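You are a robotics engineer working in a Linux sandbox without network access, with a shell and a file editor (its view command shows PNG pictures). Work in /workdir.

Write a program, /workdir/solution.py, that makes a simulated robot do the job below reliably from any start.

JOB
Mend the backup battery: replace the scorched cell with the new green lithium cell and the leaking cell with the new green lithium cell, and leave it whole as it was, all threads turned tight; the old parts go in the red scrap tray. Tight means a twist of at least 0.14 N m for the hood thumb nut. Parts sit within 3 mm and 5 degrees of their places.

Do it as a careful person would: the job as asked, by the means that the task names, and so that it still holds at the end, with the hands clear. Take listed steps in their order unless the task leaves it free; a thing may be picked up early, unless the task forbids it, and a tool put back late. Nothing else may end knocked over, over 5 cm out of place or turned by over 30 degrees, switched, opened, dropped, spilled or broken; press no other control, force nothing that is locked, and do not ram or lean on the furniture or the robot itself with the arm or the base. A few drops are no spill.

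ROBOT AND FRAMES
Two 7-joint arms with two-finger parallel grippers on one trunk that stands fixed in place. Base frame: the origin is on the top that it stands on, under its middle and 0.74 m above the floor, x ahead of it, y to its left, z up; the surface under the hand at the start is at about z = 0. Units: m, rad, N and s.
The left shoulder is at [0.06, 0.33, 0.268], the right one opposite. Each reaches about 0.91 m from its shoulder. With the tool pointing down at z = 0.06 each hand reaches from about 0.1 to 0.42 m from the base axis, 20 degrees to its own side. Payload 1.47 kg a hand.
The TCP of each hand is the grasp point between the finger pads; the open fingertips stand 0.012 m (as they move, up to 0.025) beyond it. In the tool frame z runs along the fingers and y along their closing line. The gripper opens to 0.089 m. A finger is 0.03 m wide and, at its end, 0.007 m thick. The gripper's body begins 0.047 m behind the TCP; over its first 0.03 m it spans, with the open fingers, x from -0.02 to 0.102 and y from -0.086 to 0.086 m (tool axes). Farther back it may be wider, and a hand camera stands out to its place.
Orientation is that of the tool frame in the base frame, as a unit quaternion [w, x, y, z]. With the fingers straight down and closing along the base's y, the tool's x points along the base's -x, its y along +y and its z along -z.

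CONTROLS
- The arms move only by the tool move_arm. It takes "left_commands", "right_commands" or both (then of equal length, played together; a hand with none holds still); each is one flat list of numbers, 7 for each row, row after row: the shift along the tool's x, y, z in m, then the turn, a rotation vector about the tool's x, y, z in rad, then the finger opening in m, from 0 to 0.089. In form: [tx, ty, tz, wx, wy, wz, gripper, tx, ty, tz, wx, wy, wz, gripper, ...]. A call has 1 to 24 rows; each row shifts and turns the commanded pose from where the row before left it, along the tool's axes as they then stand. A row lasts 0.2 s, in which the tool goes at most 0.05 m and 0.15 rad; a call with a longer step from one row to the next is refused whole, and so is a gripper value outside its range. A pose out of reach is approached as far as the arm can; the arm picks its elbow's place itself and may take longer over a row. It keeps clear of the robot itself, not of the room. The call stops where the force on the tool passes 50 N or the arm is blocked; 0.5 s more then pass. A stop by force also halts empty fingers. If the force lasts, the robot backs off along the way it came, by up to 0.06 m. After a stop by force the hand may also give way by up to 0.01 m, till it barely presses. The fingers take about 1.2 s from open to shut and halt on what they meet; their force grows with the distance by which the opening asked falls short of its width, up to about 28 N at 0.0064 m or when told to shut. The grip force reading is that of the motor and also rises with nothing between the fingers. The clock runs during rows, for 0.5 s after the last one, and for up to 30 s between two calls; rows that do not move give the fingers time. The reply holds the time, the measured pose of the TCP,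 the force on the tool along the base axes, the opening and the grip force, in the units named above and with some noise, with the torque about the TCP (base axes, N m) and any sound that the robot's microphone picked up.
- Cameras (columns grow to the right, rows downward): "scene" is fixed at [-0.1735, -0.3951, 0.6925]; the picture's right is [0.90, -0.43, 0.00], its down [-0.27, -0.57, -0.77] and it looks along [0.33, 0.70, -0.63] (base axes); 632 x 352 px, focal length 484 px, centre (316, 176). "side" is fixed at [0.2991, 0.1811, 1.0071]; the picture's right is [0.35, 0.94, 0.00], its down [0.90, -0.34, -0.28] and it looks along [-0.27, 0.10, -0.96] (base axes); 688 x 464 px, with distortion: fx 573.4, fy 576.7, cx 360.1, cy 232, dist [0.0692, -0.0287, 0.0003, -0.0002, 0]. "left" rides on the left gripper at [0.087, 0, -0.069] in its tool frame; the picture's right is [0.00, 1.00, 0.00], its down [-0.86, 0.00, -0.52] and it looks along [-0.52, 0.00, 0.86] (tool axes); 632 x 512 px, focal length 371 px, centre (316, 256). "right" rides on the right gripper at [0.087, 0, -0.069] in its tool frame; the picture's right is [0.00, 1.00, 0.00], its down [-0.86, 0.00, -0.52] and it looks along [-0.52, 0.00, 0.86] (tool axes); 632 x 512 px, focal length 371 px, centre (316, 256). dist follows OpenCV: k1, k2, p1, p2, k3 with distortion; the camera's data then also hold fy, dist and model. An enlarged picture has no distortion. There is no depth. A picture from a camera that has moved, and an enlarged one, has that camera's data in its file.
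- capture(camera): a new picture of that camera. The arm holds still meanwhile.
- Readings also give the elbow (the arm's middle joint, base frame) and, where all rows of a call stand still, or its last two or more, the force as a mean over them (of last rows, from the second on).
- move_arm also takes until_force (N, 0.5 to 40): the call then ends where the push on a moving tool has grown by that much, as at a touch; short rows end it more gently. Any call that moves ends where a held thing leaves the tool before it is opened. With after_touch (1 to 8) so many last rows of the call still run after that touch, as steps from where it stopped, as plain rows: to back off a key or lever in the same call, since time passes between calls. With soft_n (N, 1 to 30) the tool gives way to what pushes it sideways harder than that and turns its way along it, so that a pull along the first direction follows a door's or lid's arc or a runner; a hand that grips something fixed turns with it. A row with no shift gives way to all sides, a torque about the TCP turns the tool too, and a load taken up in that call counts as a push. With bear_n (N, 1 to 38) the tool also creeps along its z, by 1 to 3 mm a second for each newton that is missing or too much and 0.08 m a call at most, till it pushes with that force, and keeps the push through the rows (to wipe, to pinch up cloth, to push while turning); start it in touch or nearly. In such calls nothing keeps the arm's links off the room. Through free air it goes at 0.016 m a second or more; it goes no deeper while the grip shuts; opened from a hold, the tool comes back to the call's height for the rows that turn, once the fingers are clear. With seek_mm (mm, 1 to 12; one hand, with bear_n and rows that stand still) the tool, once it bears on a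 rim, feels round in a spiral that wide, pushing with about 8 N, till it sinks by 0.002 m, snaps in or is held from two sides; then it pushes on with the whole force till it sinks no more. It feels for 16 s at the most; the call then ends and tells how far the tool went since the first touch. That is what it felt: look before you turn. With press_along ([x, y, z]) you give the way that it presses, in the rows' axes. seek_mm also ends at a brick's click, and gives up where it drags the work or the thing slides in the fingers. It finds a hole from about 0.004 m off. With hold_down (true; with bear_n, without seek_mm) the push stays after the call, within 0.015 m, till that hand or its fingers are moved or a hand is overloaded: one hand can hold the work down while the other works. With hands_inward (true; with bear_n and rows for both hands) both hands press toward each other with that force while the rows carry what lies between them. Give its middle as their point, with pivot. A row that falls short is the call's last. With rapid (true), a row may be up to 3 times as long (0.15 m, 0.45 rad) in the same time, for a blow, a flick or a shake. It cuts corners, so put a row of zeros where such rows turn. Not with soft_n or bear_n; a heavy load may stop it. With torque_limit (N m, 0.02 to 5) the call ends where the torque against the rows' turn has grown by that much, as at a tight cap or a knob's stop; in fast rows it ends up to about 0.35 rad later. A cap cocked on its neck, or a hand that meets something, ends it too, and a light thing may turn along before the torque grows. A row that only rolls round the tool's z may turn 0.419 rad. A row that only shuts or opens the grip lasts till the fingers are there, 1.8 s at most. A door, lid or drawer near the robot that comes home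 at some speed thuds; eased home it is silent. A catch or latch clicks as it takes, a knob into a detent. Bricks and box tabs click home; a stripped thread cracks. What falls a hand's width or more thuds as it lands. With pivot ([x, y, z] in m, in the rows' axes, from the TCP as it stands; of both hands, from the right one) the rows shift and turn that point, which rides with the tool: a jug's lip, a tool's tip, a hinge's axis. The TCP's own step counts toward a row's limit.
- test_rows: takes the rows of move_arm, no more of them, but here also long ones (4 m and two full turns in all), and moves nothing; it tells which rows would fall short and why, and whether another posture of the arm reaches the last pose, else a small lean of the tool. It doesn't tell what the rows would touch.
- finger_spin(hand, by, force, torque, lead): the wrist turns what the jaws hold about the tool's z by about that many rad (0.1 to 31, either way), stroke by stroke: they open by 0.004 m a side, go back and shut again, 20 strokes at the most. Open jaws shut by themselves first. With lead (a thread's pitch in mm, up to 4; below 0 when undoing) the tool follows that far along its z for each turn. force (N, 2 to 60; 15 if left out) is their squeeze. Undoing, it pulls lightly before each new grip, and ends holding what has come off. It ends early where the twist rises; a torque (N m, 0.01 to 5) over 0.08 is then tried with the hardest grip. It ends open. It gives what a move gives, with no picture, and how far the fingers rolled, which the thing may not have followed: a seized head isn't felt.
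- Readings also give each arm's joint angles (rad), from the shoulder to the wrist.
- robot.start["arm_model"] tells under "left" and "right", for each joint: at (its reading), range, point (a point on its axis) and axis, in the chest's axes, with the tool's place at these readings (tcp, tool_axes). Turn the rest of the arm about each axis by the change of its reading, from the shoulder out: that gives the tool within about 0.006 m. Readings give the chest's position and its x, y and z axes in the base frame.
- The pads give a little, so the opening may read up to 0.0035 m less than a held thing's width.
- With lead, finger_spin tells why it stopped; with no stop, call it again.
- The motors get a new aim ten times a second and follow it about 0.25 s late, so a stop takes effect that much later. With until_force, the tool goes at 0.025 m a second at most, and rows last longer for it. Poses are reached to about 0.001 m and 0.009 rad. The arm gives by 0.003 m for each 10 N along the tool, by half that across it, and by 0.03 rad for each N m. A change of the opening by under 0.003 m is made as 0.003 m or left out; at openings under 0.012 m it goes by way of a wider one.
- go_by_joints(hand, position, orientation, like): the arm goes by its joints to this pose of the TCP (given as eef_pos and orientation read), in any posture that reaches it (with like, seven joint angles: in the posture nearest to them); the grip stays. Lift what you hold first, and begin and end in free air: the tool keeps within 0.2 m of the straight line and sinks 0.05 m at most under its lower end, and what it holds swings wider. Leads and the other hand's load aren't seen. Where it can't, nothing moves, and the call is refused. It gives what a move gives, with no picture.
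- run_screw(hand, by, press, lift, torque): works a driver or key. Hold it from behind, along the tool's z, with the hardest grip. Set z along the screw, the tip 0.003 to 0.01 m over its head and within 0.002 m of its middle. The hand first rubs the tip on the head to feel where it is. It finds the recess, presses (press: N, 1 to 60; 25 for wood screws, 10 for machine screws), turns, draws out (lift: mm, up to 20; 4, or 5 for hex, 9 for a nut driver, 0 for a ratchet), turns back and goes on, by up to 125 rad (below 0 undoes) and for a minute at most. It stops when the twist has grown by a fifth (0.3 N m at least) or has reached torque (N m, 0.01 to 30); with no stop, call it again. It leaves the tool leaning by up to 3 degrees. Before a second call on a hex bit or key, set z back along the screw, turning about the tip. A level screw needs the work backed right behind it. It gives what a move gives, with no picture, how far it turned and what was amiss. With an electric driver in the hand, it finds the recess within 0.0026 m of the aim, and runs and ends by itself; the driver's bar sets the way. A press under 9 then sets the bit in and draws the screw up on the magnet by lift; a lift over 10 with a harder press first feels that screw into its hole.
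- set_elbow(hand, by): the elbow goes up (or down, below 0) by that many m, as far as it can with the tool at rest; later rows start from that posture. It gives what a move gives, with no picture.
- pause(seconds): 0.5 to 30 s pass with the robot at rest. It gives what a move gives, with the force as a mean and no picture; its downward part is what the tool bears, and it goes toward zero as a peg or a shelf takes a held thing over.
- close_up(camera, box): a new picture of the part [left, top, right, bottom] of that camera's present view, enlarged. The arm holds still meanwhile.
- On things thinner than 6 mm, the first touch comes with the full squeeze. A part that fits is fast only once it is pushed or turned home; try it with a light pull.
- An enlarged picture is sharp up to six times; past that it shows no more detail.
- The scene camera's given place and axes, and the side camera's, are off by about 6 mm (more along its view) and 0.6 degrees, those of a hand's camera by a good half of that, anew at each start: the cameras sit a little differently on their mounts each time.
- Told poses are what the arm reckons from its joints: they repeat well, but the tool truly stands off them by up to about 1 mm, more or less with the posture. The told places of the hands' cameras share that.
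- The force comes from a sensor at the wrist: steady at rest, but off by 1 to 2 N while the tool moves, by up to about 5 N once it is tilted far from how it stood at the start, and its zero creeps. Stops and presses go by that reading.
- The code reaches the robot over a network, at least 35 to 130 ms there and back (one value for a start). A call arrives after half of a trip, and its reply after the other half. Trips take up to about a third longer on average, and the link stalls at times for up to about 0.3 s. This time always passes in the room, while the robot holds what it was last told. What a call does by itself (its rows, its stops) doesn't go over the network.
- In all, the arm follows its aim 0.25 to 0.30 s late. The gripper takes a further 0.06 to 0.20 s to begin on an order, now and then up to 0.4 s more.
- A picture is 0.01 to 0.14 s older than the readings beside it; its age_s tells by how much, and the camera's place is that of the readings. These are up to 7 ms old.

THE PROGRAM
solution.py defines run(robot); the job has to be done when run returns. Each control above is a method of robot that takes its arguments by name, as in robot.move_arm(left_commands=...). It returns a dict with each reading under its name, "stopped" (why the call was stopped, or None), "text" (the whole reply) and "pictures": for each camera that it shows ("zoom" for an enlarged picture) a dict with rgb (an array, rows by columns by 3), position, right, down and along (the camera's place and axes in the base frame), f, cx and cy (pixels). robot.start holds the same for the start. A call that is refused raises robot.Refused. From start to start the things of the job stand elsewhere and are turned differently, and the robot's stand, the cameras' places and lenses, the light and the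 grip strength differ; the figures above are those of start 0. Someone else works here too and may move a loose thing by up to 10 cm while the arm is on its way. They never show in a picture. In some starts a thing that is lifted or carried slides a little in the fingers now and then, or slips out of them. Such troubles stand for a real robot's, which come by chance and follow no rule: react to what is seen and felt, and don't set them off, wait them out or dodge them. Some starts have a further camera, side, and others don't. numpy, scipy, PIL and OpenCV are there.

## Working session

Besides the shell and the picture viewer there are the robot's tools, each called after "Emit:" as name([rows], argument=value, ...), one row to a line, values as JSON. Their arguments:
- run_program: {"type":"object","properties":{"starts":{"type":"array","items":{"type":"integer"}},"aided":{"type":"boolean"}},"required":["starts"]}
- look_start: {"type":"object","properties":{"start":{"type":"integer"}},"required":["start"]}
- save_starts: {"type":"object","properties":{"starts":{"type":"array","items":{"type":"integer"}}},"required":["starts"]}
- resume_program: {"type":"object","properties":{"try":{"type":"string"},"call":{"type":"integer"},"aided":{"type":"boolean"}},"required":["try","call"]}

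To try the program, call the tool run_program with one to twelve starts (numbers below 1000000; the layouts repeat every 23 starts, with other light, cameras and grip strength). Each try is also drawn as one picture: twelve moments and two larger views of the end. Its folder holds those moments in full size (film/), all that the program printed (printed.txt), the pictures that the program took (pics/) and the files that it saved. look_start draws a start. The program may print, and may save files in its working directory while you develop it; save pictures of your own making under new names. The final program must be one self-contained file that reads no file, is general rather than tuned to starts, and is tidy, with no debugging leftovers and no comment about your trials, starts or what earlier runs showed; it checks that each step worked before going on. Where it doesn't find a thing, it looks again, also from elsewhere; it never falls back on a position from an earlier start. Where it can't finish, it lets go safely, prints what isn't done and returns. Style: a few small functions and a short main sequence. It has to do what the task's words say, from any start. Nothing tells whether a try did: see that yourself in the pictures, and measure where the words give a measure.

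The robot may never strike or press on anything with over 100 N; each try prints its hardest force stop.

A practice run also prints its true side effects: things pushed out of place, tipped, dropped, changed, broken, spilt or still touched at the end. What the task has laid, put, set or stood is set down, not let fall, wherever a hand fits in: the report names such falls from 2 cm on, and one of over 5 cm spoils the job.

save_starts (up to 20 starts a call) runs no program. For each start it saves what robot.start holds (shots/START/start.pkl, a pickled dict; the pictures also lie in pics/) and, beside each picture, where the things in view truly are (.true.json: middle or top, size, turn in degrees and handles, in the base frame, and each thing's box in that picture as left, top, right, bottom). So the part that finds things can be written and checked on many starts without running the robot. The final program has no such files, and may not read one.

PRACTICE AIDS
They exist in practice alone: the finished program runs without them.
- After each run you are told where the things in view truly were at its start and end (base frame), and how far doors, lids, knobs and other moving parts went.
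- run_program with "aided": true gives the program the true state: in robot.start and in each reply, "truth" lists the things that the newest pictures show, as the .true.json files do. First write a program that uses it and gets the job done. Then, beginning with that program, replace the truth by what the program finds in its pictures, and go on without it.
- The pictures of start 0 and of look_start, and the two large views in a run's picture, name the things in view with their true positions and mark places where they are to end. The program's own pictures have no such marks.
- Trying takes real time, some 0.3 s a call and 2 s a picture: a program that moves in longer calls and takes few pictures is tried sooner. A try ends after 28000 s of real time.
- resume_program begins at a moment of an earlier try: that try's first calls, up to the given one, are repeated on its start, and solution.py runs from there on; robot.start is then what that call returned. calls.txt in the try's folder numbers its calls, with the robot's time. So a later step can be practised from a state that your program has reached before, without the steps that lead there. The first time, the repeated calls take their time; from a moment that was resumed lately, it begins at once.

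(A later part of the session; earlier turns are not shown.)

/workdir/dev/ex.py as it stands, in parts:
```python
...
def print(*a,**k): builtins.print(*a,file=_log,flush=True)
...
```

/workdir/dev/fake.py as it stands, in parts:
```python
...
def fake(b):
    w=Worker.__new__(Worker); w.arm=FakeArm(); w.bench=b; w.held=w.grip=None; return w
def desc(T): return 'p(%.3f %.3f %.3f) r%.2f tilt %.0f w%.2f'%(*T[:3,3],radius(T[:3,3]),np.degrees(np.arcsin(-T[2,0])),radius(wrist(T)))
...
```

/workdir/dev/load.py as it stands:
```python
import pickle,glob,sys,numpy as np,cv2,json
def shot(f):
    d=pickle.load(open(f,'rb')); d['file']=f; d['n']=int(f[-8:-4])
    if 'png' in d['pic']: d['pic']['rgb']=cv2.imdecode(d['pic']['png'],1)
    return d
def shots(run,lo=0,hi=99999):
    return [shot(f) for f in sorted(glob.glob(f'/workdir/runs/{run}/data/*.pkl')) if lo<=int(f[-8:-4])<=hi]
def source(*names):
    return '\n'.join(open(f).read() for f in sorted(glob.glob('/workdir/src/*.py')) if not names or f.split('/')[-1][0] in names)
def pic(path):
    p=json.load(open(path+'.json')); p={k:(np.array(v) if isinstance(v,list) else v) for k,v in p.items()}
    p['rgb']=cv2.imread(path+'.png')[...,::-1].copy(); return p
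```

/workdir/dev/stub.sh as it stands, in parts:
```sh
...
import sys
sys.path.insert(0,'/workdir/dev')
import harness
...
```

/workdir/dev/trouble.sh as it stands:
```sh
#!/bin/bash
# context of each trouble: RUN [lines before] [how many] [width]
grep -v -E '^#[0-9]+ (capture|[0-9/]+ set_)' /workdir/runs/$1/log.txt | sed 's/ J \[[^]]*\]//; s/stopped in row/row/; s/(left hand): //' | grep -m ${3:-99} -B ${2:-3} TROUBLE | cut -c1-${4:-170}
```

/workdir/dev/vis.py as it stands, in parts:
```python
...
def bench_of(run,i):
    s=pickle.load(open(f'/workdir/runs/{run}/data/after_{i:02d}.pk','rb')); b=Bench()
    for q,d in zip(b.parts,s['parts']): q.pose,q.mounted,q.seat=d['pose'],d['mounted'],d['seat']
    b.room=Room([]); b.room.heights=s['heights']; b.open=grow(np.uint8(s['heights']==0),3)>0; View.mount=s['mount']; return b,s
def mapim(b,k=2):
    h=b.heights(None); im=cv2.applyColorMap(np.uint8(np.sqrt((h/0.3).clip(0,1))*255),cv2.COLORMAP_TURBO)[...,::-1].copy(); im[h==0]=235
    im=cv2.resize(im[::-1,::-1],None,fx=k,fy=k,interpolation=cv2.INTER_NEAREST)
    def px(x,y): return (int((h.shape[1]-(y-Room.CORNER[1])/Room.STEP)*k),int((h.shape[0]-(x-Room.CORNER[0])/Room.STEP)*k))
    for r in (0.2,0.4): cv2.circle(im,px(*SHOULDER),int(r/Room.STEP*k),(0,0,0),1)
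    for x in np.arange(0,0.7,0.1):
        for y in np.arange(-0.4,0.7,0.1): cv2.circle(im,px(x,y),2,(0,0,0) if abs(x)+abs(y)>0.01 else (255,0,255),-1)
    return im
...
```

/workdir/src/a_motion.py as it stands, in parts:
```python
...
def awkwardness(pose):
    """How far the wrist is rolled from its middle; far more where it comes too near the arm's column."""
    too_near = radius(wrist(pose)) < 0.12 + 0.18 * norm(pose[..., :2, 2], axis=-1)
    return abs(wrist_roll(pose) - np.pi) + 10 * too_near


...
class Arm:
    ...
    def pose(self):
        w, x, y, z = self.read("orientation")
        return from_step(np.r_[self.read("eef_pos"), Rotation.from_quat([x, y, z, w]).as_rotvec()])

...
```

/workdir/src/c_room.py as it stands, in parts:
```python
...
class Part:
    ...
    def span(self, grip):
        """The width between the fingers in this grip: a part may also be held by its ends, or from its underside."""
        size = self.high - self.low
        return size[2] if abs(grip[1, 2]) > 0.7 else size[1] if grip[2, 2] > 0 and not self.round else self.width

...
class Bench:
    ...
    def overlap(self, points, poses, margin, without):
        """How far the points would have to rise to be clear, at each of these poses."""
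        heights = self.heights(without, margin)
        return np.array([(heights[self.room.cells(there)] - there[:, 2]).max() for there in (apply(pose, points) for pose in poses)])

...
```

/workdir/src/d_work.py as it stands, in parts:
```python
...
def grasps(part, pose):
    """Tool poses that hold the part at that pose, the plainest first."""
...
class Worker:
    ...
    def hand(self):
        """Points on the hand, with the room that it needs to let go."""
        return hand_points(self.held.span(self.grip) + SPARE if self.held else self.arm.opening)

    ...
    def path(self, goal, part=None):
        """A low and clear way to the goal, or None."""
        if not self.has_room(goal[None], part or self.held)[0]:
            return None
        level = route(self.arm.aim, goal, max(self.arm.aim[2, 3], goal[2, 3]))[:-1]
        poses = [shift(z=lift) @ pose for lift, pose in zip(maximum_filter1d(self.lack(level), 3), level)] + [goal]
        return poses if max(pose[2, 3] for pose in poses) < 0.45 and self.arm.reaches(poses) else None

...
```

Emit:
run_program(starts=[100,101,102,104,105,107,108,109], aided=true)

```text
start 100: the program ran to its end; ended at 1362 s after 1101 calls; force stops 0; side effects: none; picture: runs/036_start100/film.png
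truly, at the start (base frame, m): backup battery base middle [0.286, 0.42, 0.054], turned -79.0 degrees; green lithium cell middle [0.277, 0.464, 0.043], turned -79.0 degrees; green lithium cell middle [0.153, 0.492, 0.033], turned 146.0 degrees; green lithium cell middle [0.289, 0.405, 0.043], turned -79.0 degrees; green lithium cell middle [0.181, 0.372, 0.039], turned -134.0 degrees; red contact board middle [0.286, 0.42, 0.083], turned -79.0 degrees; grey battery hood middle [0.286, 0.42, 0.082], turned -79.0 degrees; hood thumb nut middle [0.272, 0.492, 0.1], turned -79.0 degrees; hood thumb nut middle [0.301, 0.347, 0.1], turned -79.0 degrees; scorched cell middle [0.283, 0.435, 0.043], turned -79.0 degrees; leaking cell middle [0.295, 0.376, 0.043], turned -79.0 degrees; red scrap tray top [0.188, 0.007, 0.004], turned 88.0 degrees; battery leaflet middle [0.474, 0.155, 0.133], turned -85.0 degrees; teal t-shirt middle [0.479, -0.183, 0.035], its own corners (two of the hem, then the upper outer ends) [[0.56, -0.188, 0.002], [0.484, -0.206, 0.001], [0.463, -0.085, 0.001], [0.54, -0.256, 0.003]], the middle of its top edge [0.387, -0.131, 0.002], 17% lying open; blue cloth middle [0.431, 0.525, 0.022], its own corners [[0.35, 0.564, 0.009], [0.375, 0.534, 0.001], [0.477, 0.426, 0.001], [0.423, 0.607, 0.006]], 21% lying open; new cell holder middle [0.181, 0.419, 0.01], turned -89.0 degrees
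truly, at the end (base frame, m): backup battery base middle [0.286, 0.418, 0.054], turned -78.0 degrees; green lithium cell middle [0.277, 0.463, 0.043], turned -78.0 degrees; green lithium cell middle [0.296, 0.374, 0.043], turned 12.0 degrees; green lithium cell middle [0.289, 0.404, 0.043], turned -78.0 degrees; green lithium cell middle [0.283, 0.433, 0.043], turned -24.0 degrees; red contact board middle [0.286, 0.419, 0.083], turned -78.0 degrees; grey battery hood middle [0.287, 0.418, 0.082], turned -78.0 degrees; hood thumb nut middle [0.271, 0.491, 0.1], turned 76.0 degrees; hood thumb nut middle [0.301, 0.346, 0.1], turned 88.0 degrees; scorched cell middle [0.189, 0.025, 0.037], turned 90.0 degrees; leaking cell middle [0.188, -0.012, 0.037], turned -90.0 degrees; red scrap tray top [0.188, 0.007, 0.004], turned 88.0 degrees; folded teal t-shirt middle [0.293, -0.411, 0.031], turned -89.0 degrees; new cell holder middle [0.181, 0.419, 0.01], turned -89.0 degrees; folded teal t-shirt middle [0.301, -0.406, 0.01], turned -91.0 degrees; six pole terminal middle [0.188, 0.302, 0.011], turned -92.0 degrees
mount nut: the nut is not between the fingers
The battery is mended.

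start 101: the program ran to its end; ended at 1159 s after 1012 calls; force stops 0; side effects: none; picture: runs/036_start101/film.png
truly, at the start (base frame, m): backup battery base middle [0.083, 0.149, 0.054], turned -106.0 degrees; green lithium cell middle [0.235, 0.35, 0.033], turned 143.0 degrees; green lithium cell middle [0.189, 0.41, 0.039], turned -130.0 degrees; red contact board middle [0.083, 0.149, 0.083], turned -106.0 degrees; grey battery hood middle [0.083, 0.149, 0.082], turned -106.0 degrees; hood thumb nut middle [0.103, 0.221, 0.1], turned -106.0 degrees; hood thumb nut middle [0.063, 0.078, 0.1], turned -106.0 degrees; red scrap tray top [0.268, -0.038, 0.004], turned 68.0 degrees; battery leaflet middle [0.5, 0.107, 0.133], turned -94.0 degrees; blue cloth middle [0.43, 0.475, 0.022], its own corners [[0.35, 0.515, 0.009], [0.375, 0.485, 0.001], [0.477, 0.376, 0.001], [0.423, 0.557, 0.006]], 21% lying open; red scrap tray middle [0.268, -0.038, 0.014], turned -112.0 degrees; teal t-shirt middle [0.479, -0.233, 0.035], its own corners (two of the hem, then the upper outer ends) [[0.56, -0.237, 0.002], [0.484, -0.256, 0.001], [0.463, -0.134, 0.001], [0.54, -0.306, 0.003]], the middle of its top edge [0.387, -0.18, 0.002], 17% lying open; new cell holder middle [0.167, 0.4, 0.01], turned -81.0 degrees; six pole terminal middle [0.188, 0.252, 0.011], turned -92.0 degrees
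truly, at the end (base frame, m): backup battery base middle [0.083, 0.151, 0.054], turned -105.0 degrees; green lithium cell middle [0.071, 0.107, 0.043], turned 45.0 degrees; green lithium cell middle [0.087, 0.165, 0.043], turned 107.0 degrees; red contact board middle [0.083, 0.15, 0.083], turned -105.0 degrees; grey battery hood middle [0.083, 0.15, 0.082], turned -106.0 degrees; hood thumb nut middle [0.103, 0.222, 0.1], turned 34.0 degrees; hood thumb nut middle [0.063, 0.079, 0.1], turned -3.0 degrees; scorched cell middle [0.245, -0.028, 0.037], turned -98.0 degrees; leaking cell middle [0.261, -0.06, 0.037], turned -90.0 degrees; red scrap tray top [0.268, -0.038, 0.004], turned 68.0 degrees; folded teal t-shirt middle [0.293, -0.461, 0.031], turned -89.0 degrees; folded teal t-shirt middle [0.301, -0.456, 0.01], turned -91.0 degrees; six pole terminal middle [0.188, 0.252, 0.011], turned -92.0 degrees; relay box middle [0.228, -0.248, 0.013], turned -90.0 degrees; teal t-shirt middle [0.479, -0.233, 0.035], its own corners (two of the hem, then the upper outer ends) [[0.56, -0.237, 0.002], [0.484, -0.256, 0.001], [0.463, -0.134, 0.001], [0.54, -0.306, 0.003]], the middle of its top edge [0.387, -0.18, 0.002], 17% lying open; red scrap tray middle [0.268, -0.038, 0.014], turned -112.0 degrees
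The battery is mended.

start 102: the program ran to its end; ended at 1237 s after 1024 calls; force stops 0; side effects: none; picture: runs/036_start102/film.png
truly, at the start (base frame, m): backup battery base middle [0.278, 0.198, 0.054], turned -88.0 degrees; green lithium cell middle [0.276, 0.243, 0.043], turned -88.0 degrees; green lithium cell middle [0.233, 0.413, 0.033], turned 15.0 degrees; green lithium cell middle [0.279, 0.183, 0.043], turned -88.0 degrees; green lithium cell middle [0.184, 0.368, 0.033], turned 21.0 degrees; red contact board middle [0.278, 0.198, 0.083], turned -88.0 degrees; grey battery hood middle [0.278, 0.198, 0.082], turned -88.0 degrees; hood thumb nut middle [0.275, 0.272, 0.1], turned -88.0 degrees; hood thumb nut middle [0.281, 0.124, 0.1], turned -88.0 degrees; scorched cell middle [0.277, 0.213, 0.043], turned -88.0 degrees; leaking cell middle [0.28, 0.153, 0.043], turned -88.0 degrees; red scrap tray top [0.197, 0.024, 0.004], turned 101.0 degrees; battery leaflet middle [0.491, 0.161, 0.133], turned -98.0 degrees; blue cloth middle [0.431, 0.525, 0.022], its own corners [[0.35, 0.564, 0.009], [0.375, 0.534, 0.001], [0.477, 0.426, 0.001], [0.423, 0.607, 0.006]], 21% lying open; teal t-shirt middle [0.479, -0.183, 0.035], its own corners (two of the hem, then the upper outer ends) [[0.56, -0.188, 0.002], [0.484, -0.206, 0.001], [0.463, -0.085, 0.001], [0.54, -0.256, 0.003]], the middle of its top edge [0.387, -0.131, 0.002], 17% lying open; red scrap tray middle [0.197, 0.024, 0.014], turned -79.0 degrees
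truly, at the end (base frame, m): backup battery base middle [0.277, 0.201, 0.054], turned -89.0 degrees; green lithium cell middle [0.276, 0.246, 0.043], turned -89.0 degrees; green lithium cell middle [0.277, 0.216, 0.043], turned -93.0 degrees; green lithium cell middle [0.277, 0.185, 0.043], turned -89.0 degrees; green lithium cell middle [0.278, 0.156, 0.043], turned -77.0 degrees; red contact board middle [0.277, 0.2, 0.083], turned -89.0 degrees; grey battery hood middle [0.277, 0.201, 0.082], turned -89.0 degrees; hood thumb nut middle [0.275, 0.275, 0.1], turned 40.0 degrees; hood thumb nut middle [0.279, 0.127, 0.1], turned 73.0 degrees; scorched cell middle [0.193, 0.045, 0.037], turned -90.0 degrees; leaking cell middle [0.223, 0.03, 0.037], turned -30.0 degrees; red scrap tray top [0.197, 0.024, 0.004], turned 101.0 degrees; folded teal t-shirt middle [0.293, -0.411, 0.031], turned -89.0 degrees; folded teal t-shirt middle [0.301, -0.406, 0.01], turned -91.0 degrees; battery leaflet middle [0.491, 0.161, 0.133], turned -98.0 degrees; six pole terminal middle [0.188, 0.302, 0.011], turned -92.0 degrees
The battery is mended.

start 104: the program ran to its end; ended at 1150 s after 937 calls; force stops 0; side effects: none; picture: runs/036_start104/film.png
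truly, at the start (base frame, m): backup battery base middle [0.271, 0.179, 0.054], turned -110.0 degrees; green lithium cell middle [0.287, 0.221, 0.043], turned -110.0 degrees; green lithium cell middle [0.158, 0.46, 0.039], turned 12.0 degrees; green lithium cell middle [0.266, 0.165, 0.043], turned -110.0 degrees; green lithium cell middle [0.237, 0.467, 0.033], turned -37.0 degrees; red contact board middle [0.271, 0.179, 0.083], turned -110.0 degrees; grey battery hood middle [0.271, 0.179, 0.082], turned -110.0 degrees; hood thumb nut middle [0.297, 0.249, 0.1], turned -110.0 degrees; hood thumb nut middle [0.246, 0.11, 0.1], turned -110.0 degrees; scorched cell middle [0.277, 0.193, 0.043], turned -110.0 degrees; leaking cell middle [0.256, 0.137, 0.043], turned -110.0 degrees; red scrap tray top [0.224, -0.002, 0.004], turned 82.0 degrees; battery leaflet middle [0.51, 0.18, 0.133], turned -90.0 degrees; teal t-shirt middle [0.479, -0.183, 0.035], its own corners (two of the hem, then the upper outer ends) [[0.56, -0.187, 0.002], [0.484, -0.206, 0.001], [0.463, -0.084, 0.001], [0.54, -0.256, 0.003]], the middle of its top edge [0.387, -0.13, 0.002], 17% lying open; blue cloth middle [0.43, 0.525, 0.022], its own corners [[0.35, 0.565, 0.009], [0.375, 0.535, 0.001], [0.477, 0.426, 0.001], [0.423, 0.607, 0.006]], 21% lying open; red scrap tray middle [0.224, -0.002, 0.014], turned -98.0 degrees
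truly, at the end (base frame, m): backup battery base middle [0.274, 0.18, 0.054], turned -113.0 degrees; green lithium cell middle [0.291, 0.222, 0.043], turned -113.0 degrees; green lithium cell middle [0.257, 0.138, 0.043], turned -167.0 degrees; green lithium cell middle [0.268, 0.166, 0.043], turned -113.0 degrees; green lithium cell middle [0.28, 0.194, 0.043], turned -173.0 degrees; red contact board middle [0.275, 0.18, 0.083], turned -113.0 degrees; grey battery hood middle [0.274, 0.179, 0.082], turned -113.0 degrees; hood thumb nut middle [0.303, 0.248, 0.1], turned 29.0 degrees; hood thumb nut middle [0.245, 0.112, 0.1], turned -19.0 degrees; scorched cell middle [0.227, 0.017, 0.037], turned -90.0 degrees; leaking cell middle [0.22, -0.021, 0.037], turned -90.0 degrees; red scrap tray top [0.224, -0.002, 0.004], turned 82.0 degrees; folded teal t-shirt middle [0.293, -0.411, 0.031], turned -89.0 degrees; folded teal t-shirt middle [0.301, -0.406, 0.01], turned -91.0 degrees; six pole terminal middle [0.188, 0.302, 0.011], turned -92.0 degrees; red scrap tray middle [0.224, -0.002, 0.014], turned -98.0 degrees
The battery is mended.

start 105: the program ran to its end; ended at 1125 s after 924 calls; force stops 0; side effects: none; picture: runs/036_start105/film.png
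truly, at the start (base frame, m): backup battery base middle [0.272, 0.181, 0.054], turned -53.0 degrees; green lithium cell middle [0.245, 0.217, 0.043], turned -53.0 degrees; green lithium cell middle [0.224, 0.42, 0.033], turned 68.0 degrees; green lithium cell middle [0.281, 0.169, 0.043], turned -53.0 degrees; green lithium cell middle [0.145, 0.495, 0.033], turned 104.0 degrees; red contact board middle [0.272, 0.181, 0.083], turned -53.0 degrees; grey battery hood middle [0.272, 0.181, 0.082], turned -53.0 degrees; hood thumb nut middle [0.227, 0.24, 0.1], turned -53.0 degrees; hood thumb nut middle [0.316, 0.121, 0.1], turned -53.0 degrees; scorched cell middle [0.263, 0.193, 0.043], turned -53.0 degrees; leaking cell middle [0.299, 0.145, 0.043], turned -53.0 degrees; red scrap tray top [0.189, -0.031, 0.004], turned 68.0 degrees; battery leaflet middle [0.491, 0.188, 0.133], turned -92.0 degrees; blue cloth middle [0.43, 0.525, 0.022], its own corners [[0.35, 0.565, 0.009], [0.375, 0.535, 0.001], [0.477, 0.426, 0.001], [0.423, 0.607, 0.006]], 21% lying open; teal t-shirt middle [0.479, -0.183, 0.035], its own corners (two of the hem, then the upper outer ends) [[0.56, -0.187, 0.002], [0.484, -0.206, 0.001], [0.463, -0.084, 0.001], [0.54, -0.256, 0.003]], the middle of its top edge [0.387, -0.13, 0.002], 17% lying open; red scrap tray middle [0.189, -0.031, 0.014], turned -112.0 degrees
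truly, at the end (base frame, m): backup battery base middle [0.269, 0.185, 0.054], turned -54.0 degrees; green lithium cell middle [0.242, 0.221, 0.043], turned -54.0 degrees; green lithium cell middle [0.26, 0.196, 0.043], turned -20.0 degrees; green lithium cell middle [0.278, 0.172, 0.043], turned -54.0 degrees; red contact board middle [0.268, 0.185, 0.083], turned -54.0 degrees; grey battery hood middle [0.269, 0.184, 0.082], turned -54.0 degrees; hood thumb nut middle [0.225, 0.244, 0.1], turned 101.0 degrees; hood thumb nut middle [0.312, 0.125, 0.1], turned 123.0 degrees; scorched cell middle [0.166, -0.022, 0.037], turned -90.0 degrees; leaking cell middle [0.18, -0.048, 0.037], turned -60.0 degrees; red scrap tray top [0.189, -0.031, 0.004], turned 68.0 degrees; battery leaflet middle [0.491, 0.188, 0.133], turned -92.0 degrees; folded teal t-shirt middle [0.293, -0.411, 0.031], turned -89.0 degrees; folded teal t-shirt middle [0.301, -0.406, 0.01], turned -91.0 degrees; red scrap tray middle [0.189, -0.031, 0.014], turned -112.0 degrees; six pole terminal middle [0.188, 0.302, 0.011], turned -92.0 degrees
The battery is mended.

start 107: the simulator could not run this start; take another

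start 108: the program ran to its end; ended at 1030 s after 792 calls; force stops 0; side effects: none; picture: runs/036_start108/film.png
truly, at the start (base frame, m): backup battery base middle [0.301, 0.161, 0.054], turned -86.0 degrees; green lithium cell middle [0.298, 0.206, 0.043], turned -86.0 degrees; green lithium cell middle [0.171, 0.361, 0.039], turned -110.0 degrees; green lithium cell middle [0.302, 0.146, 0.043], turned -86.0 degrees; green lithium cell middle [0.243, 0.435, 0.009], turned 116.0 degrees; red contact board middle [0.301, 0.161, 0.083], turned -86.0 degrees; grey battery hood middle [0.301, 0.161, 0.082], turned -86.0 degrees; hood thumb nut middle [0.296, 0.235, 0.1], turned -86.0 degrees; hood thumb nut middle [0.305, 0.087, 0.1], turned -86.0 degrees; scorched cell middle [0.3, 0.176, 0.043], turned -86.0 degrees; leaking cell middle [0.304, 0.116, 0.043], turned -86.0 degrees; red scrap tray top [0.161, 0.002, 0.004], turned 7.0 degrees; battery leaflet middle [0.521, 0.102, 0.133], turned -89.0 degrees; blue cloth middle [0.43, 0.475, 0.022], its own corners [[0.35, 0.515, 0.009], [0.375, 0.485, 0.001], [0.477, 0.376, 0.001], [0.423, 0.557, 0.006]], 21% lying open; teal t-shirt middle [0.479, -0.233, 0.035], its own corners (two of the hem, then the upper outer ends) [[0.56, -0.237, 0.002], [0.484, -0.256, 0.001], [0.463, -0.134, 0.001], [0.54, -0.306, 0.003]], the middle of its top edge [0.387, -0.18, 0.002], 17% lying open; new cell holder middle [0.181, 0.402, 0.01], turned -64.0 degrees
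truly, at the end (base frame, m): backup battery base middle [0.301, 0.161, 0.054], turned -86.0 degrees; green lithium cell middle [0.298, 0.206, 0.043], turned -86.0 degrees; green lithium cell middle [0.297, 0.352, 0.033], turned -109.0 degrees; green lithium cell middle [0.302, 0.146, 0.043], turned -86.0 degrees; green lithium cell middle [0.25, 0.508, 0.033], turned -57.0 degrees; red contact board middle [0.301, 0.161, 0.083], turned -86.0 degrees; grey battery hood middle [0.301, 0.161, 0.083], turned -86.0 degrees; hood thumb nut middle [0.357, 0.316, 0.007], turned 135.0 degrees; hood thumb nut middle [0.131, 0.111, 0.01], turned 113.0 degrees; scorched cell middle [0.3, 0.176, 0.043], turned -86.0 degrees; leaking cell middle [0.304, 0.116, 0.043], turned -86.0 degrees; red scrap tray top [0.161, 0.002, 0.004], turned 7.0 degrees; folded teal t-shirt middle [0.293, -0.461, 0.031], turned -89.0 degrees; red scrap tray middle [0.161, 0.002, 0.014], turned -173.0 degrees; folded teal t-shirt middle [0.301, -0.456, 0.01], turned -91.0 degrees; six pole terminal middle [0.188, 0.252, 0.011], turned -92.0 degrees
take off nut: the nut does not go down
take off nut: the fingers missed the nut
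take off nut: the fingers missed the nut
take off nut: the fingers missed the nut
take off nut: the fingers missed the nut
take off nut: the fingers missed the nut
take off nut: the fingers missed the nut
take off nut: the fingers missed the nut
Not done: 'take off nut' and the steps after it.

start 109: the program ran to its end; ended at 4925 s after 3122 calls; force stops 0; side effects: none; picture: runs/036_start109/film.png
truly, at the start (base frame, m): backup battery base middle [0.288, 0.159, 0.054], turned -91.0 degrees; green lithium cell middle [0.289, 0.204, 0.043], turned -91.0 degrees; green lithium cell middle [0.192, 0.228, 0.009], turned 118.0 degrees; green lithium cell middle [0.288, 0.144, 0.043], turned -91.0 degrees; green lithium cell middle [0.241, 0.288, 0.009], turned 16.0 degrees; red contact board middle [0.288, 0.159, 0.083], turned -91.0 degrees; grey battery hood middle [0.288, 0.159, 0.082], turned -91.0 degrees; hood thumb nut middle [0.289, 0.233, 0.1], turned -91.0 degrees; hood thumb nut middle [0.287, 0.085, 0.1], turned -91.0 degrees; scorched cell middle [0.288, 0.174, 0.043], turned -91.0 degrees; leaking cell middle [0.287, 0.114, 0.043], turned -91.0 degrees; red scrap tray top [0.135, -0.041, 0.004], turned -176.0 degrees; battery leaflet middle [0.438, 0.059, 0.133], turned -90.0 degrees; blue cloth middle [0.43, 0.425, 0.022], its own corners [[0.35, 0.465, 0.009], [0.375, 0.435, 0.001], [0.477, 0.326, 0.001], [0.423, 0.507, 0.006]], 21% lying open; teal t-shirt middle [0.479, -0.283, 0.035], its own corners (two of the hem, then the upper outer ends) [[0.56, -0.287, 0.002], [0.484, -0.306, 0.001], [0.463, -0.184, 0.001], [0.54, -0.356, 0.003]], the middle of its top edge [0.387, -0.23, 0.002], 17% lying open; new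 cell holder middle [0.209, 0.365, 0.01], turned -74.0 degrees
truly, at the end (base frame, m): backup battery base middle [0.288, 0.161, 0.054], turned -92.0 degrees; green lithium cell middle [0.289, 0.206, 0.043], turned -92.0 degrees; green lithium cell middle [0.288, 0.176, 0.043], turned -17.0 degrees; green lithium cell middle [0.287, 0.146, 0.043], turned -92.0 degrees; green lithium cell middle [0.287, 0.116, 0.043], turned -167.0 degrees; red contact board middle [0.288, 0.161, 0.083], turned -92.0 degrees; grey battery hood middle [0.288, 0.16, 0.082], turned -92.0 degrees; hood thumb nut middle [0.29, 0.235, 0.1], turned 69.0 degrees; hood thumb nut middle [0.285, 0.087, 0.1], turned 14.0 degrees; scorched cell middle [0.133, -0.015, 0.037], turned -90.0 degrees; leaking cell middle [0.154, -0.039, 0.037], turned -60.0 degrees; red scrap tray top [0.135, -0.041, 0.004], turned -176.0 degrees; battery leaflet middle [0.438, 0.059, 0.133], turned -90.0 degrees; folded teal t-shirt middle [0.293, -0.511, 0.031], turned -89.0 degrees; folded teal t-shirt middle [0.302, -0.506, 0.01], turned -91.0 degrees; six pole terminal middle [0.191, 0.188, 0.011], turned -89.0 degrees
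stand up early new cell: the new cell cannot be stood up
stand up early new cell: the new cell cannot be stood up
stand up early new cell: the new cell cannot be stood up
stand up early new cell: the arm stopped: out of reach
stand up early new cell: the arm stopped: out of reach
stand up early new cell: the arm stopped: out of reach
The battery is mended.
```

```bash
cd /workdir; grep -h "^rss" runs/036_*/log.txt | sort -k2 -n | tail -1; dev/trouble.sh 036_start108 16 1 170; echo; awk '/take off nut 1/{f=1} f' runs/036_start108/log.txt | grep -v -E '^#' | grep -v -E "in seat|confirm (batt|tray|hold|old|new)|tests failed" | cut -c1-130 | head -44
```

```text
rss 380 cpu 98
#380 523/630 move l 8  p [0.3057, 0.0874, 0.1264] F [-0.1, -0.1, -0.2] Tz 0.0 w 0.0221 
#381 524/630 move l 1  p [0.3061, 0.0877, 0.1264] F [-0.2, 0.1, 0.2] Tz 0.0 w 0.032 
#382 525/631 move l 4  p [0.306, 0.0876, 0.1259] F [0.1, 0.1, 0.0] Tz 0.01 w 0.032 
#383 526/631 move l 1  p [0.306, 0.0875, 0.1262] F [0.1, 0.0, 0.2] Tz 0.01 w 0.032 
#384 527/631 move l 1  p [0.3058, 0.0876, 0.1261] F [-0.1, 0.2, 0.0] Tz 0.0 w 0.0221 
#385 529/632 move l 3 {'until_force': 12} p [0.3059, 0.0877, 0.146] F [-0.1, 0.0, -0.1] Tz 0.01 w 0.0221 
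#386 530/632 move l 2  p [0.3058, 0.0878, 0.1459] F [-0.1, 0.0, -0.1] Tz 0.01 w 0.0221 
   grip nut 0.617 0.617 [1.04 0.22 -0.30]
#390 534/637 move l 5  p [0.188, 0.1243, 0.1457] F [0.6, -0.1, 0.1] Tz 0.0 w 0.0221 
   grip nut 0.778 0.778 [1.08 -0.42 -0.53]
#393 535/639 move l 2  p [0.1882, 0.1241, 0.1458] F [0.4, 0.2, -0.2] Tz 0.0 w 0.0221 
#394 540/640 move l 11 {'until_force': 4} p [0.1883, 0.124, 0.0394] F [0.4, 0.1, -0.2] Tz 0.01 w 0.0221 
#395 541/641 move l 2  p [0.1882, 0.1241, 0.0394] F [0.4, 0.0, -0.1] Tz 0.0 w 0.0221 
   arrived [-0.14 -0.18 0.29 -0.95 5.89 4.30]
#396 543/641 move l 11 {'until_force': 4} p [0.1882, 0.1223, 0.0376] F [-3.4, 0.2, 9.0] Tz -0.01 w 0.0119 STOP row 5 the force on the tool changed by as much
   lower True 9.910
TROUBLE the nut does not go down 

===== take off nut 1 @396
   grip nut 0.362 0.455 [-1.52 -0.86 13.34]
   SLID
   grip nut 0.482 0.491 [-2.50 0.58 1.64]
   arrived [0.26 -0.01 0.45 -0.94 -4.05 -0.60]
   lower True -0.947
confirm nut 0.459 [0.06 -4.30 -0.50] [0.1283 0.1067 0.0125] -67.158
confirm nut 0.691 [0.1144 0.0482 -0.0582] [0.3571 0.3157 0.0134] 22.987
confirm nut 0.424 [-3.79 2.40 1.80] [0.1245 0.1091 0.0143] -67.158
confirm nut 0.431 [5.22 -1.90 -1.98] [0.1297 0.1072 0.0123] -67.158
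   arrived [0.22 0.13 -0.70 -0.56 2.77 2.78]
   between 0.365
TROUBLE the fingers missed the nut 
===== take off nut 2 @464
confirm nut 0.688 [0.0318 -0.0814 -0.0765] [0.3572 0.3157 0.0134] 22.987
confirm nut 0.431 [-4.40 2.22 1.76] [0.1253 0.1094 0.0141] -67.158
confirm nut 0.429 [4.66 -3.51 1.88] [0.1300 0.1059 0.0160] -67.158
   arrived [0.29 0.00 -0.13 -6.11 1.65 0.00]
   between 0.338
TROUBLE the fingers missed the nut 
===== take off nut 3 @516
confirm nut 0.695 [-0.0637 -0.0080 -0.0736] [0.3571 0.3157 0.0133] 22.987
confirm nut 0.425 [-4.33 3.40 -1.60] [0.1257 0.1093 0.0144] -67.158
confirm nut 0.418 [5.07 -4.30 1.71] [0.1307 0.1050 0.0161] -67.158
   arrived [-0.6316 -0.1240 -0.2210 -0.0000 0.0000 0.0016]
   between 0.357
TROUBLE the fingers missed the nut 
===== take off nut 4 @571
confirm nut 0.687 [-0.0427 0.0586 0.2405] [0.3571 0.3157 0.0135] 22.987
confirm nut 0.428 [-4.17 4.73 -1.92] [0.1266 0.1097 0.0142] -67.158
confirm nut 0.416 [3.99 -0.76 -1.99] [0.1306 0.1089 0.0122] -67.158
   arrived [0.07 0.20 -0.50 1.11 1.67 0.00]
   between 0.355
TROUBLE the fingers missed the nut 
===== take off nut 5 @626
confirm nut 0.687 [0.0082 -0.1101 -0.1877] [0.3571 0.3156 0.0133] 22.987
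confirm nut 0.424 [-3.35 1.10 2.00] [0.1272 0.1100 0.0142] -67.158
confirm nut 0.433 [4.63 -4.05 1.85] [0.1318 0.1060 0.0160] -67.158
   arrived [0.44 0.22 -0.68 1.11 1.67 0.00]
   between 0.335
TROUBLE the fingers missed the nut 
===== take off nut 6 @678
confirm nut 0.682 [0.0068 0.2463 0.0975] [0.3571 0.3159 0.0134] 22.987
confirm nut 0.423 [-4.61 4.16 -1.61] [0.1272 0.1101 0.0144] -67.158
```

```bash
cd /workdir && grep -E "=====|TROUBLE|confirm new|polarity|lower|find|SLID" runs/036_start109/log.txt | cut -c1-120 | head -70
```

```text
===== survey 0 @1
find battery 0.555 (288 158 -1 up1.0: 0.55) (298 157 -1 up1.0: 0.24) (288 158 -1 up1.0: 0.55) (346 129 -1 up1.0: 0.11) (
find tray 0.576 (133 -41 27 up1.0: 0.58) (133 -41 27 up1.0: 0.58) (124 -51 27 up1.0: 0.42) (124 -34 29 up1.0: 0.39) (130
find holder 0.587 (209 365 19 up1.0: 0.59) (197 410 20 up1.0: 0.20) (207 371 17 up1.0: 0.50) (210 361 21 up1.0: 0.51) (2
find new cell 0.444 (163 213 9 up0.0: 0.44) (190 222 12 up0.0: 0.22) (222 244 9 up0.0: 0.34) (230 328 9 up0.0: 0.39) (18
polarity 0.398 0.190
confirm new cell 0.493 [0.0403 -0.0583 0.0876] [0.1634 0.2130 0.0095] -151.492
find new cell 0.393 (230 328 9 up0.0: 0.39) (191 178 12 up0.0: 0.34) (189 222 12 up0.0: 0.25) (250 257 9 up0.0: 0.37) (1
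polarity 0.251 0.317
confirm new cell 0.393 [20.56 -70.87 -0.23] [0.2502 0.2573 0.0086] -74.080
===== stand up early new cell 0 @55
polarity 0.384 0.233
confirm new cell 0.479 [0.4310 -0.0950 -0.0166] [0.2506 0.2572 0.0086] -73.584
find new cell 0.472 (163 212 9 up0.0: 0.47) (187 217 7 up0.0: 0.24) (227 246 9 up0.0: 0.33) (191 173 9 up0.0: 0.32) (231
polarity 0.415 0.211
confirm new cell 0.501 [0.0000 0.0000 0.0000] [0.1626 0.2115 0.0091] -152.158
polarity 0.366 0.246
confirm new cell 0.479 [-0.3707 0.0473 -0.2505] [0.2502 0.2573 0.0084] -74.033
find new cell 0.455 (163 211 9 up0.0: 0.45) (227 246 9 up0.0: 0.32) (189 223 16 up0.0: 0.26) (191 171 12 up0.0: 0.32) (1
polarity 0.368 0.221
confirm new cell 0.482 [-0.0456 0.0469 -0.0319] [0.1627 0.2112 0.0090] -151.375
polarity 0.387 0.232
confirm new cell 0.477 [0.2401 0.0662 0.4632] [0.2505 0.2573 0.0088] -73.604
find new cell 0.451 (163 212 9 up0.0: 0.45) (228 245 9 up0.0: 0.33) (192 170 11 up0.0: 0.32) (186 220 12 up0.0: 0.24) (1
polarity 0.390 0.221
confirm new cell 0.478 [-0.0209 -0.0547 -0.0370] [0.1625 0.2117 0.0091] -152.535
polarity 0.376 0.293
confirm new cell 0.479 [-0.1863 -0.2275 -0.0893] [0.2503 0.2571 0.0087] -73.825
find new cell 0.454 (185 217 8 up0.0: 0.22) (165 208 9 up0.0: 0.40) (191 172 10 up0.0: 0.31) (179 234 12 up0.0: 0.31) (1
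polarity 0.378 0.226
confirm new cell 0.481 [0.0516 -0.1214 0.0312] [0.1627 0.2113 0.0093] -151.662
polarity 0.379 0.256
confirm new cell 0.476 [0.1873 0.1358 -0.5456] [0.2505 0.2572 0.0082] -73.640
find new cell 0.472 (163 211 9 up0.0: 0.47) (222 242 9 up0.0: 0.36) (187 218 10 up0.0: 0.23) (191 171 12 up0.0: 0.32) (1
polarity 0.380 0.214
confirm new cell 0.500 [0.0122 0.0011 -0.0160] [0.1627 0.2114 0.0088] -151.796
polarity 0.371 0.286
confirm new cell 0.470 [-0.2833 0.0381 0.6467] [0.2502 0.2573 0.0088] -73.964
find new cell 0.461 (163 212 9 up0.0: 0.46) (171 226 6 up0.0: 0.31) (187 220 12 up0.0: 0.24) (192 172 11 up0.0: 0.31) (2
polarity 0.391 0.212
confirm new cell 0.486 [-0.0232 -0.0442 -0.1148] [0.1628 0.2115 0.0093] -151.643
polarity 0.383 0.256
confirm new cell 0.480 [0.3406 0.0891 -0.5202] [0.2505 0.2574 0.0083] -73.298
find new cell 0.464 (163 212 9 up0.0: 0.46) (227 246 9 up0.0: 0.34) (191 174 7 up0.0: 0.33) (189 220 10 up0.0: 0.24) (23
polarity 0.400 0.217
confirm new cell 0.487 [0.1384 0.1463 0.1868] [0.1627 0.2117 0.0091] -151.615
polarity 0.391 0.279
confirm new cell 0.484 [-0.3471 -0.4058 0.4972] [0.2502 0.2570 0.0088] -74.241
find new cell 0.453 (163 211 9 up0.0: 0.45) (191 172 10 up0.0: 0.33) (182 218 11 up0.0: 0.23) (221 243 9 up0.0: 0.35) (2
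polarity 0.374 0.200
confirm new cell 0.486 [0.0484 -0.1258 0.0019] [0.1628 0.2112 0.0091] -151.650
polarity 0.368 0.247
confirm new cell 0.483 [-0.0436 0.0613 -0.6836] [0.2501 0.2570 0.0081] -74.110
find new cell 0.459 (163 212 9 up0.0: 0.46) (221 242 9 up0.0: 0.36) (191 173 9 up0.0: 0.32) (235 321 26 up0.0: 0.31) (18
polarity 0.374 0.201
confirm new cell 0.484 [0.0359 0.0010 -0.0691] [0.1627 0.2116 0.0090] -151.819
polarity 0.394 0.280
confirm new cell 0.477 [0.2601 0.2423 0.4826] [0.2504 0.2573 0.0086] -73.732
find new cell 0.473 (163 212 9 up0.0: 0.47) (227 245 9 up0.0: 0.32) (188 220 9 up0.0: 0.25) (191 172 9 up0.0: 0.33) (171
polarity 0.401 0.203
confirm new cell 0.496 [-0.0491 -0.1046 0.0314] [0.1626 0.2116 0.0089] -151.965
TROUBLE the new cell cannot be stood up 
===== stand up early new cell 1 @520
polarity 0.408 0.222
confirm new cell 0.506 [0.0589 -0.0735 -0.3500] [0.1627 0.2115 0.0086] -151.676
polarity 0.397 0.280
confirm new cell 0.485 [0.2763 0.1652 -0.4566] [0.2507 0.2574 0.0082] -73.123
polarity 0.369 0.236
confirm new cell 0.475 [-0.80 -0.34 0.22] [0.2499 0.2571 0.0084] -74.440
find new cell 0.457 (163 211 9 up0.0: 0.46) (227 246 9 up0.0: 0.32) (191 224 12 up0.0: 0.27) (191 172 9 up0.0: 0.33) (19
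```

```bash
cd /workdir && awk '/stand up early new cell 0/{f=1} f' runs/036_start109/log.txt | sed 's/ J \[[^]]*\]//' | head -22 | cut -c1-200; grep -E "=====|TROUBLE" runs/036_start109/log.txt | cut -c1-100 | head -14; dev/trouble.sh 036_start109 5 4 170 | tail -7; cd dev; python3 - <<'E'
from vis import *
b,s=bench_of('036_start109',0); m=mapim(b,3)[150:570,200:700]
S=shots('036_start109',0,60); 
d=S[1]; im=d['pic']['rgb'][:420,:]
T=shots('036_start108',385,402)
ims=[cv2.resize(x['pic']['rgb'][130:512,100:532],(377,333)) for x in T][:3]
cv2.imwrite('/tmp/m.png',np.vstack([np.hstack([m,im])[:,:1131],np.hstack(ims)])[...,::-1]); print([x['n'] for x in T])
E
```

```text
===== stand up early new cell 0 @55
   (6 tests failed; last: left hand would fall short: row 9 (row 9: joint 2, 4 at its end (1 is at the shoulder); short by 0.005 m and 0.0 rad; another posture of the arm reaches the las)
#63 127/423 move l 1  p [0.2869, 0.0842, 0.1399] F [0.1, -0.1, -0.3] Tz 0.01 w 0.0 
#65 129/424 move l 5  p [0.1888, 0.2227, 0.139] F [0.3, -0.6, -0.5] Tz 0.02 w 0.0 
#66 133/425 move l 9 {'until_force': 4} p [0.1878, 0.2223, 0.0492] F [0.4, -0.5, -0.6] Tz 0.02 w 0.0 
#67 134/426 move l 2  p [0.1878, 0.2222, 0.0496] F [0.4, -0.3, -0.1] Tz 0.04 w 0.0 
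   arrived [0.57 0.43 0.07 -1.77 1.36 -3.62]
#68 136/426 move l 6 {'bear_n': 4} p [0.1883, 0.2214, 0.0439] F [1.0, 0.0, 5.3] Tz 0.01 w 0.0 
#69 138/427 move l 7 {'bear_n': 4} p [0.1705, 0.2048, 0.0403] F [1.3, 0.1, 2.6] Tz 0.0 w 0.0 
#70 140/428 move l 4 {'until_force': 12} p [0.1703, 0.2048, 0.0799] F [0.3, -0.3, -0.3] Tz 0.01 w 0.0 
#71 142/429 move l 1  p [0.1702, 0.205, 0.0797] F [0.2, -0.3, -0.3] Tz 0.0 w 0.0887 
#72 144/429 move l 6  p [0.1701, 0.2051, 0.3388] F [0.1, -0.3, -0.2] Tz 0.02 w 0.0887 
#74 150/431 move l 24  p [0.2303, 0.3637, 0.3401] F [0.0, 0.0, -0.1] Tz -0.01 w 0.0887 
#75 153/432 move l 12  p [0.2391, 0.5117, 0.3404] F [0.0, -0.3, 0.0] Tz -0.01 w 0.0887 
#76 capture
#78 156/434 move l 12  p [0.285, 0.2803, 0.3398] F [0.0, 0.2, 0.0] Tz -0.01 w 0.0887 
#79 capture
#81 159/435 move l 7  p [0.2831, 0.0612, 0.3395] F [0.1, 0.2, -0.1] Tz 0.0 w 0.0887 
#82 capture
#84 162/436 move l 12  p [0.2958, -0.1423, 0.3396] F [-0.1, 0.1, -0.2] Tz 0.0 w 0.0887 
#85 163/437 set_ l 0 {'by': 0.3} p [0.2959, -0.1421, 0.3396] F [0.0, 0.0, -0.2] Tz 0.0 w 0.0887 
#86 capture
===== survey 0 @1
===== stand up early new cell 0 @55
TROUBLE the new cell cannot be stood up 
===== stand up early new cell 1 @520
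TROUBLE the new cell cannot be stood up 
===== stand up early new cell 2 @1041
TROUBLE the new cell cannot be stood up 
===== stand up early new cell 3 @1539
TROUBLE the arm stopped: out of reach 
===== stand up early new cell 4 @1582
TROUBLE the arm stopped: out of reach 
===== stand up early new cell 5 @1761
TROUBLE the arm stopped: out of reach 
===== stand up early new cell 6 @1804
--
   (1 tests failed; last: left hand would fall short: row 9 (row 9: joint 2, 4 at its end (1 is at the shoulder); short by 0.034 m and 0.0 rad; another posture of the arm
#1578 2667/1677 move l 1  p [0.2657, -0.1086, 0.3402] F [0.2, 0.3, 0.0] Tz -0.02 w 0.0 
#1580 2671/1678 move l 15  p [0.1922, 0.2277, 0.3388] F [0.4, 0.4, 0.0] Tz -0.02 w 0.0 
#1581 2681/1681 move l 24 {'until_force': 4} p [0.1925, 0.2267, 0.0995] F [0.3, 0.2, 0.1] Tz -0.03 w 0.0 
#1582 2684/1682 move l 5 {'until_force': 4} p [0.1922, 0.226, 0.0563] F [0.3, 0.3, 0.5] Tz -0.03 w 0.0  left hand out of reach, approached as far as the arm can: row 5 (r
TROUBLE the arm stopped: out of reach 
[387, 391, 399]
```

View /tmp/m.png

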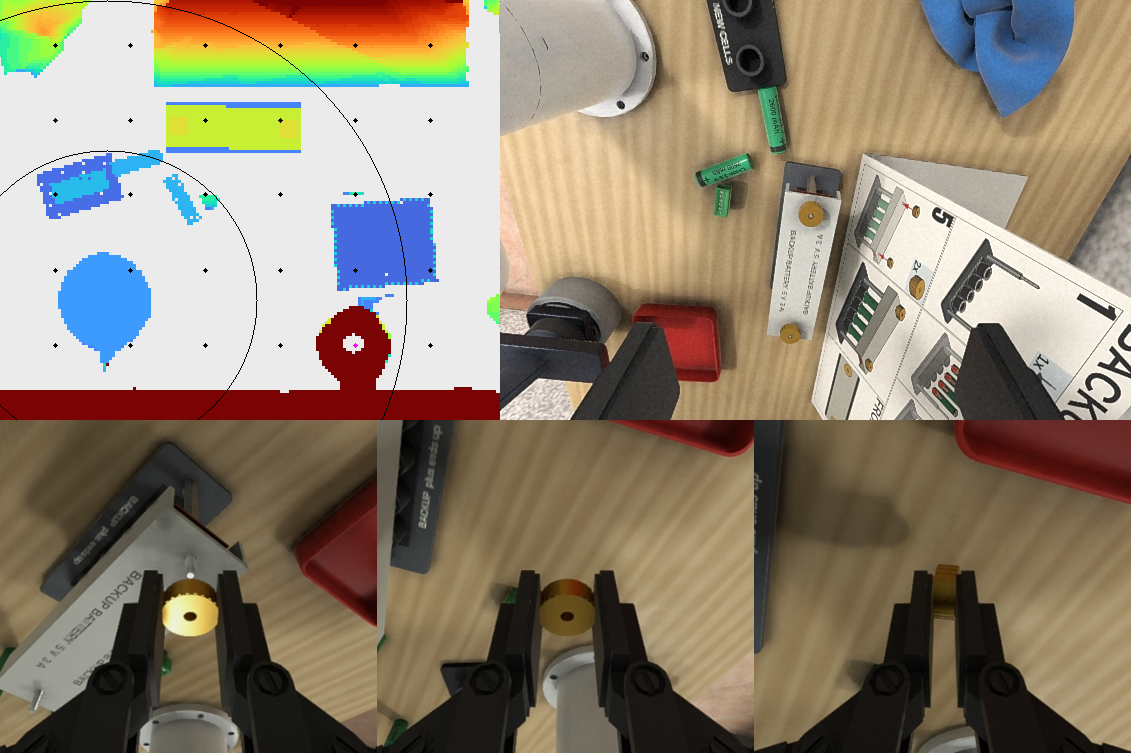

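```bash
cd /workdir && awk '/stand up early new cell 6/{f=1} f' runs/036_start109/log.txt | grep -E "=====|TROUBLE|confirm new|lower|bear|between" | sed 's/ J \[[^]]*\]//' | cut -c1-120 | head -50; cd dev; cat > /tmp/t4.py <<'E'
import sys; sys.path.insert(0,'/workdir/dev')
from fake import *
b,s=bench_of('036_start109',0); w=fake(b)
for c in b.spares:
    print('cell',c.pose[:3,3],c.pose[:3,2])
    n=[0,0,0]
    for t in grasps(c,c.pose):
        w.arm.opening=c.span(inv(t)@c.pose)+SPARE
        a=awkwardness(t)<MOST_ROLL; r=b.overlap(w.hand(),[t],0.004,c)[0]<=0
        n[0]+=a; n[1]+=r
        if a and r: n[2]+=1; print('  ',desc(t),bool(w.path(t,c))) if n[2]<6 else 0
    print(n)
E
python3 /tmp/t4.py
```

```text
===== stand up early new cell 6 @1804
confirm new cell 0.487 [0.2592 0.2890 0.4852] [0.1641 0.2123 0.0093] -151.802
confirm new cell 0.485 [-0.0405 0.0426 -0.2105] [0.2503 0.2572 0.0082] -73.789
#1850 3128/1869 move l 6 {'bear_n': 4} p [0.1932, 0.2272, 0.0514] F [-0.1, 0.3, 0.5] Tz -0.03 w 0.0  left hand out of re
#1851 3130/1870 move l 7 {'bear_n': 4} p [0.2184, 0.2266, 0.0438] F [-0.2, 0.4, 0.2] Tz -0.03 w 0.0 
confirm new cell 0.482 [0.1555 -0.0074 0.6311] [0.2505 0.2572 0.0088] -73.972
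confirm new cell 0.501 [-0.0424 -0.0013 0.0389] [0.1640 0.2120 0.0094] -151.888
#1897 3208/1904 move l 6 {'bear_n': 4} p [0.1936, 0.2268, 0.0498] F [-0.3, 0.3, 0.2] Tz -0.03 w 0.0  left hand out of re
#1898 3210/1905 move l 7 {'bear_n': 4} p [0.2191, 0.2272, 0.0423] F [-0.6, 0.3, 0.4] Tz -0.03 w 0.0 
confirm new cell 0.485 [-0.5334 -0.0727 -0.3892] [0.2500 0.2572 0.0084] -74.435
confirm new cell 0.491 [-0.0019 0.1349 0.0061] [0.1641 0.2122 0.0090] -151.657
#1941 3304/1974 move l 6 {'bear_n': 4} p [0.1944, 0.2275, 0.0502] F [0.0, 0.1, 0.5] Tz -0.03 w 0.0  left hand out of rea
#1942 3306/1975 move l 7 {'bear_n': 4} p [0.2196, 0.2273, 0.0423] F [-0.3, 0.2, 0.2] Tz -0.03 w 0.0 
confirm new cell 0.477 [-0.0363 -0.0056 -0.2672] [0.2499 0.2571 0.0081] -74.310
confirm new cell 0.512 [-0.49 -0.31 -1.59] [0.1643 0.2121 0.0088] -151.249
#1987 3392/2032 move l 6 {'bear_n': 4} p [0.1932, 0.2266, 0.0496] F [-0.2, 0.2, 0.3] Tz -0.03 w 0.0  left hand out of re
#1988 3394/2033 move l 7 {'bear_n': 4} p [0.2183, 0.2267, 0.0424] F [-0.3, 0.1, 0.2] Tz -0.03 w 0.0 
confirm new cell 0.481 [0.6204 0.0459 0.0295] [0.2505 0.2572 0.0082] -73.455
confirm new cell 0.495 [0.0104 0.0008 -0.1394] [0.1645 0.2119 0.0089] -151.283
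#2033 3483/2096 move l 6 {'bear_n': 4} p [0.1933, 0.2261, 0.0496] F [-0.3, 0.1, 0.3] Tz -0.02 w 0.0  left hand out of re
#2034 3485/2097 move l 7 {'bear_n': 4} p [0.2194, 0.2264, 0.0422] F [-0.4, -0.1, 0.7] Tz -0.03 w 0.0 
confirm new cell 0.472 [-0.3744 0.0385 0.5899] [0.2502 0.2572 0.0088] -74.068
confirm new cell 0.490 [-0.0019 0.0030 -0.0251] [0.1668 0.2130 0.0091] -151.459
#2079 3566/2145 move l 6 {'bear_n': 4} p [0.1954, 0.2291, 0.0448] F [-0.4, 0.1, 0.3] Tz -0.02 w 0.0 
#2080 3568/2146 move l 7 {'bear_n': 4} p [0.2215, 0.2287, 0.0421] F [-1.0, 0.3, 4.1] Tz -0.03 w 0.0 
confirm new cell 0.479 [-0.2005 -0.2539 -0.2449] [0.2500 0.2570 0.0085] -74.299
confirm new cell 0.465 [0.0000 0.0000 0.0000] [0.1820 0.2128 0.0091] -150.985
confirm new cell 0.632 [0.37 1.18 -0.28] [0.1824 0.2140 0.0088] -150.973
   between 0.694
   lower True -1.055
confirm new cell 0.690 [0.97 -0.62 -0.50] [0.2175 0.4678 0.0087] -60.489
confirm new cell 0.686 [0.1518 -0.0731 -0.1863] [0.2177 0.4677 0.0085] -60.735
   between 0.710
   lower True -0.541
confirm new cell 0.704 [0.60 1.93 -0.05] [0.2484 0.4864 0.0649] 119.219
===== stand up early new cell 0 @2192
confirm new cell 0.700 [0.25 1.16 0.93] [0.2502 0.2581 0.0094] -73.508
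   between 0.651
   lower True 0.133
confirm new cell 0.683 [1.60 -0.49 -0.50] [0.1586 0.0837 0.0087] -29.077
confirm new cell 0.648 [-0.76 0.07 0.53] [0.1578 0.0838 0.0092] -29.284
   between 0.503
   lower True -0.313
confirm new cell 0.437 [0.90 0.44 -0.09] [0.3092 0.0396 0.0649] 60.716
===== stand up early new cell 0 @2260
===== stand up early new cell 0 @2262
===== take off nut 0 @2264
   between 0.664
   lower True 1.082
===== take off nut 0 @2377
cell [0.16337393 0.21298351 0.00950468] [-8.78748660e-01 -4.77284813e-01  2.15920126e-16]
   p(0.210 0.238 0.029) r0.18 tilt 7 w0.16 False
[np.int64(99), np.int64(13), 1]
cell [0.25017348 0.25732048 0.00862374] [ 2.74297605e-01 -9.61644853e-01 -2.22223299e-16]
   p(0.236 0.308 0.029) r0.18 tilt -7 w0.20 True
   p(0.241 0.290 0.029) r0.19 tilt 7 w0.17 False
   p(0.243 0.283 0.029) r0.19 tilt 7 w0.17 True
   p(0.245 0.275 0.029) r0.19 tilt 7 w0.18 True
   p(0.239 0.297 0.029) r0.18 tilt 7 w0.17 False
[np.int64(107), np.int64(21), 6]
```

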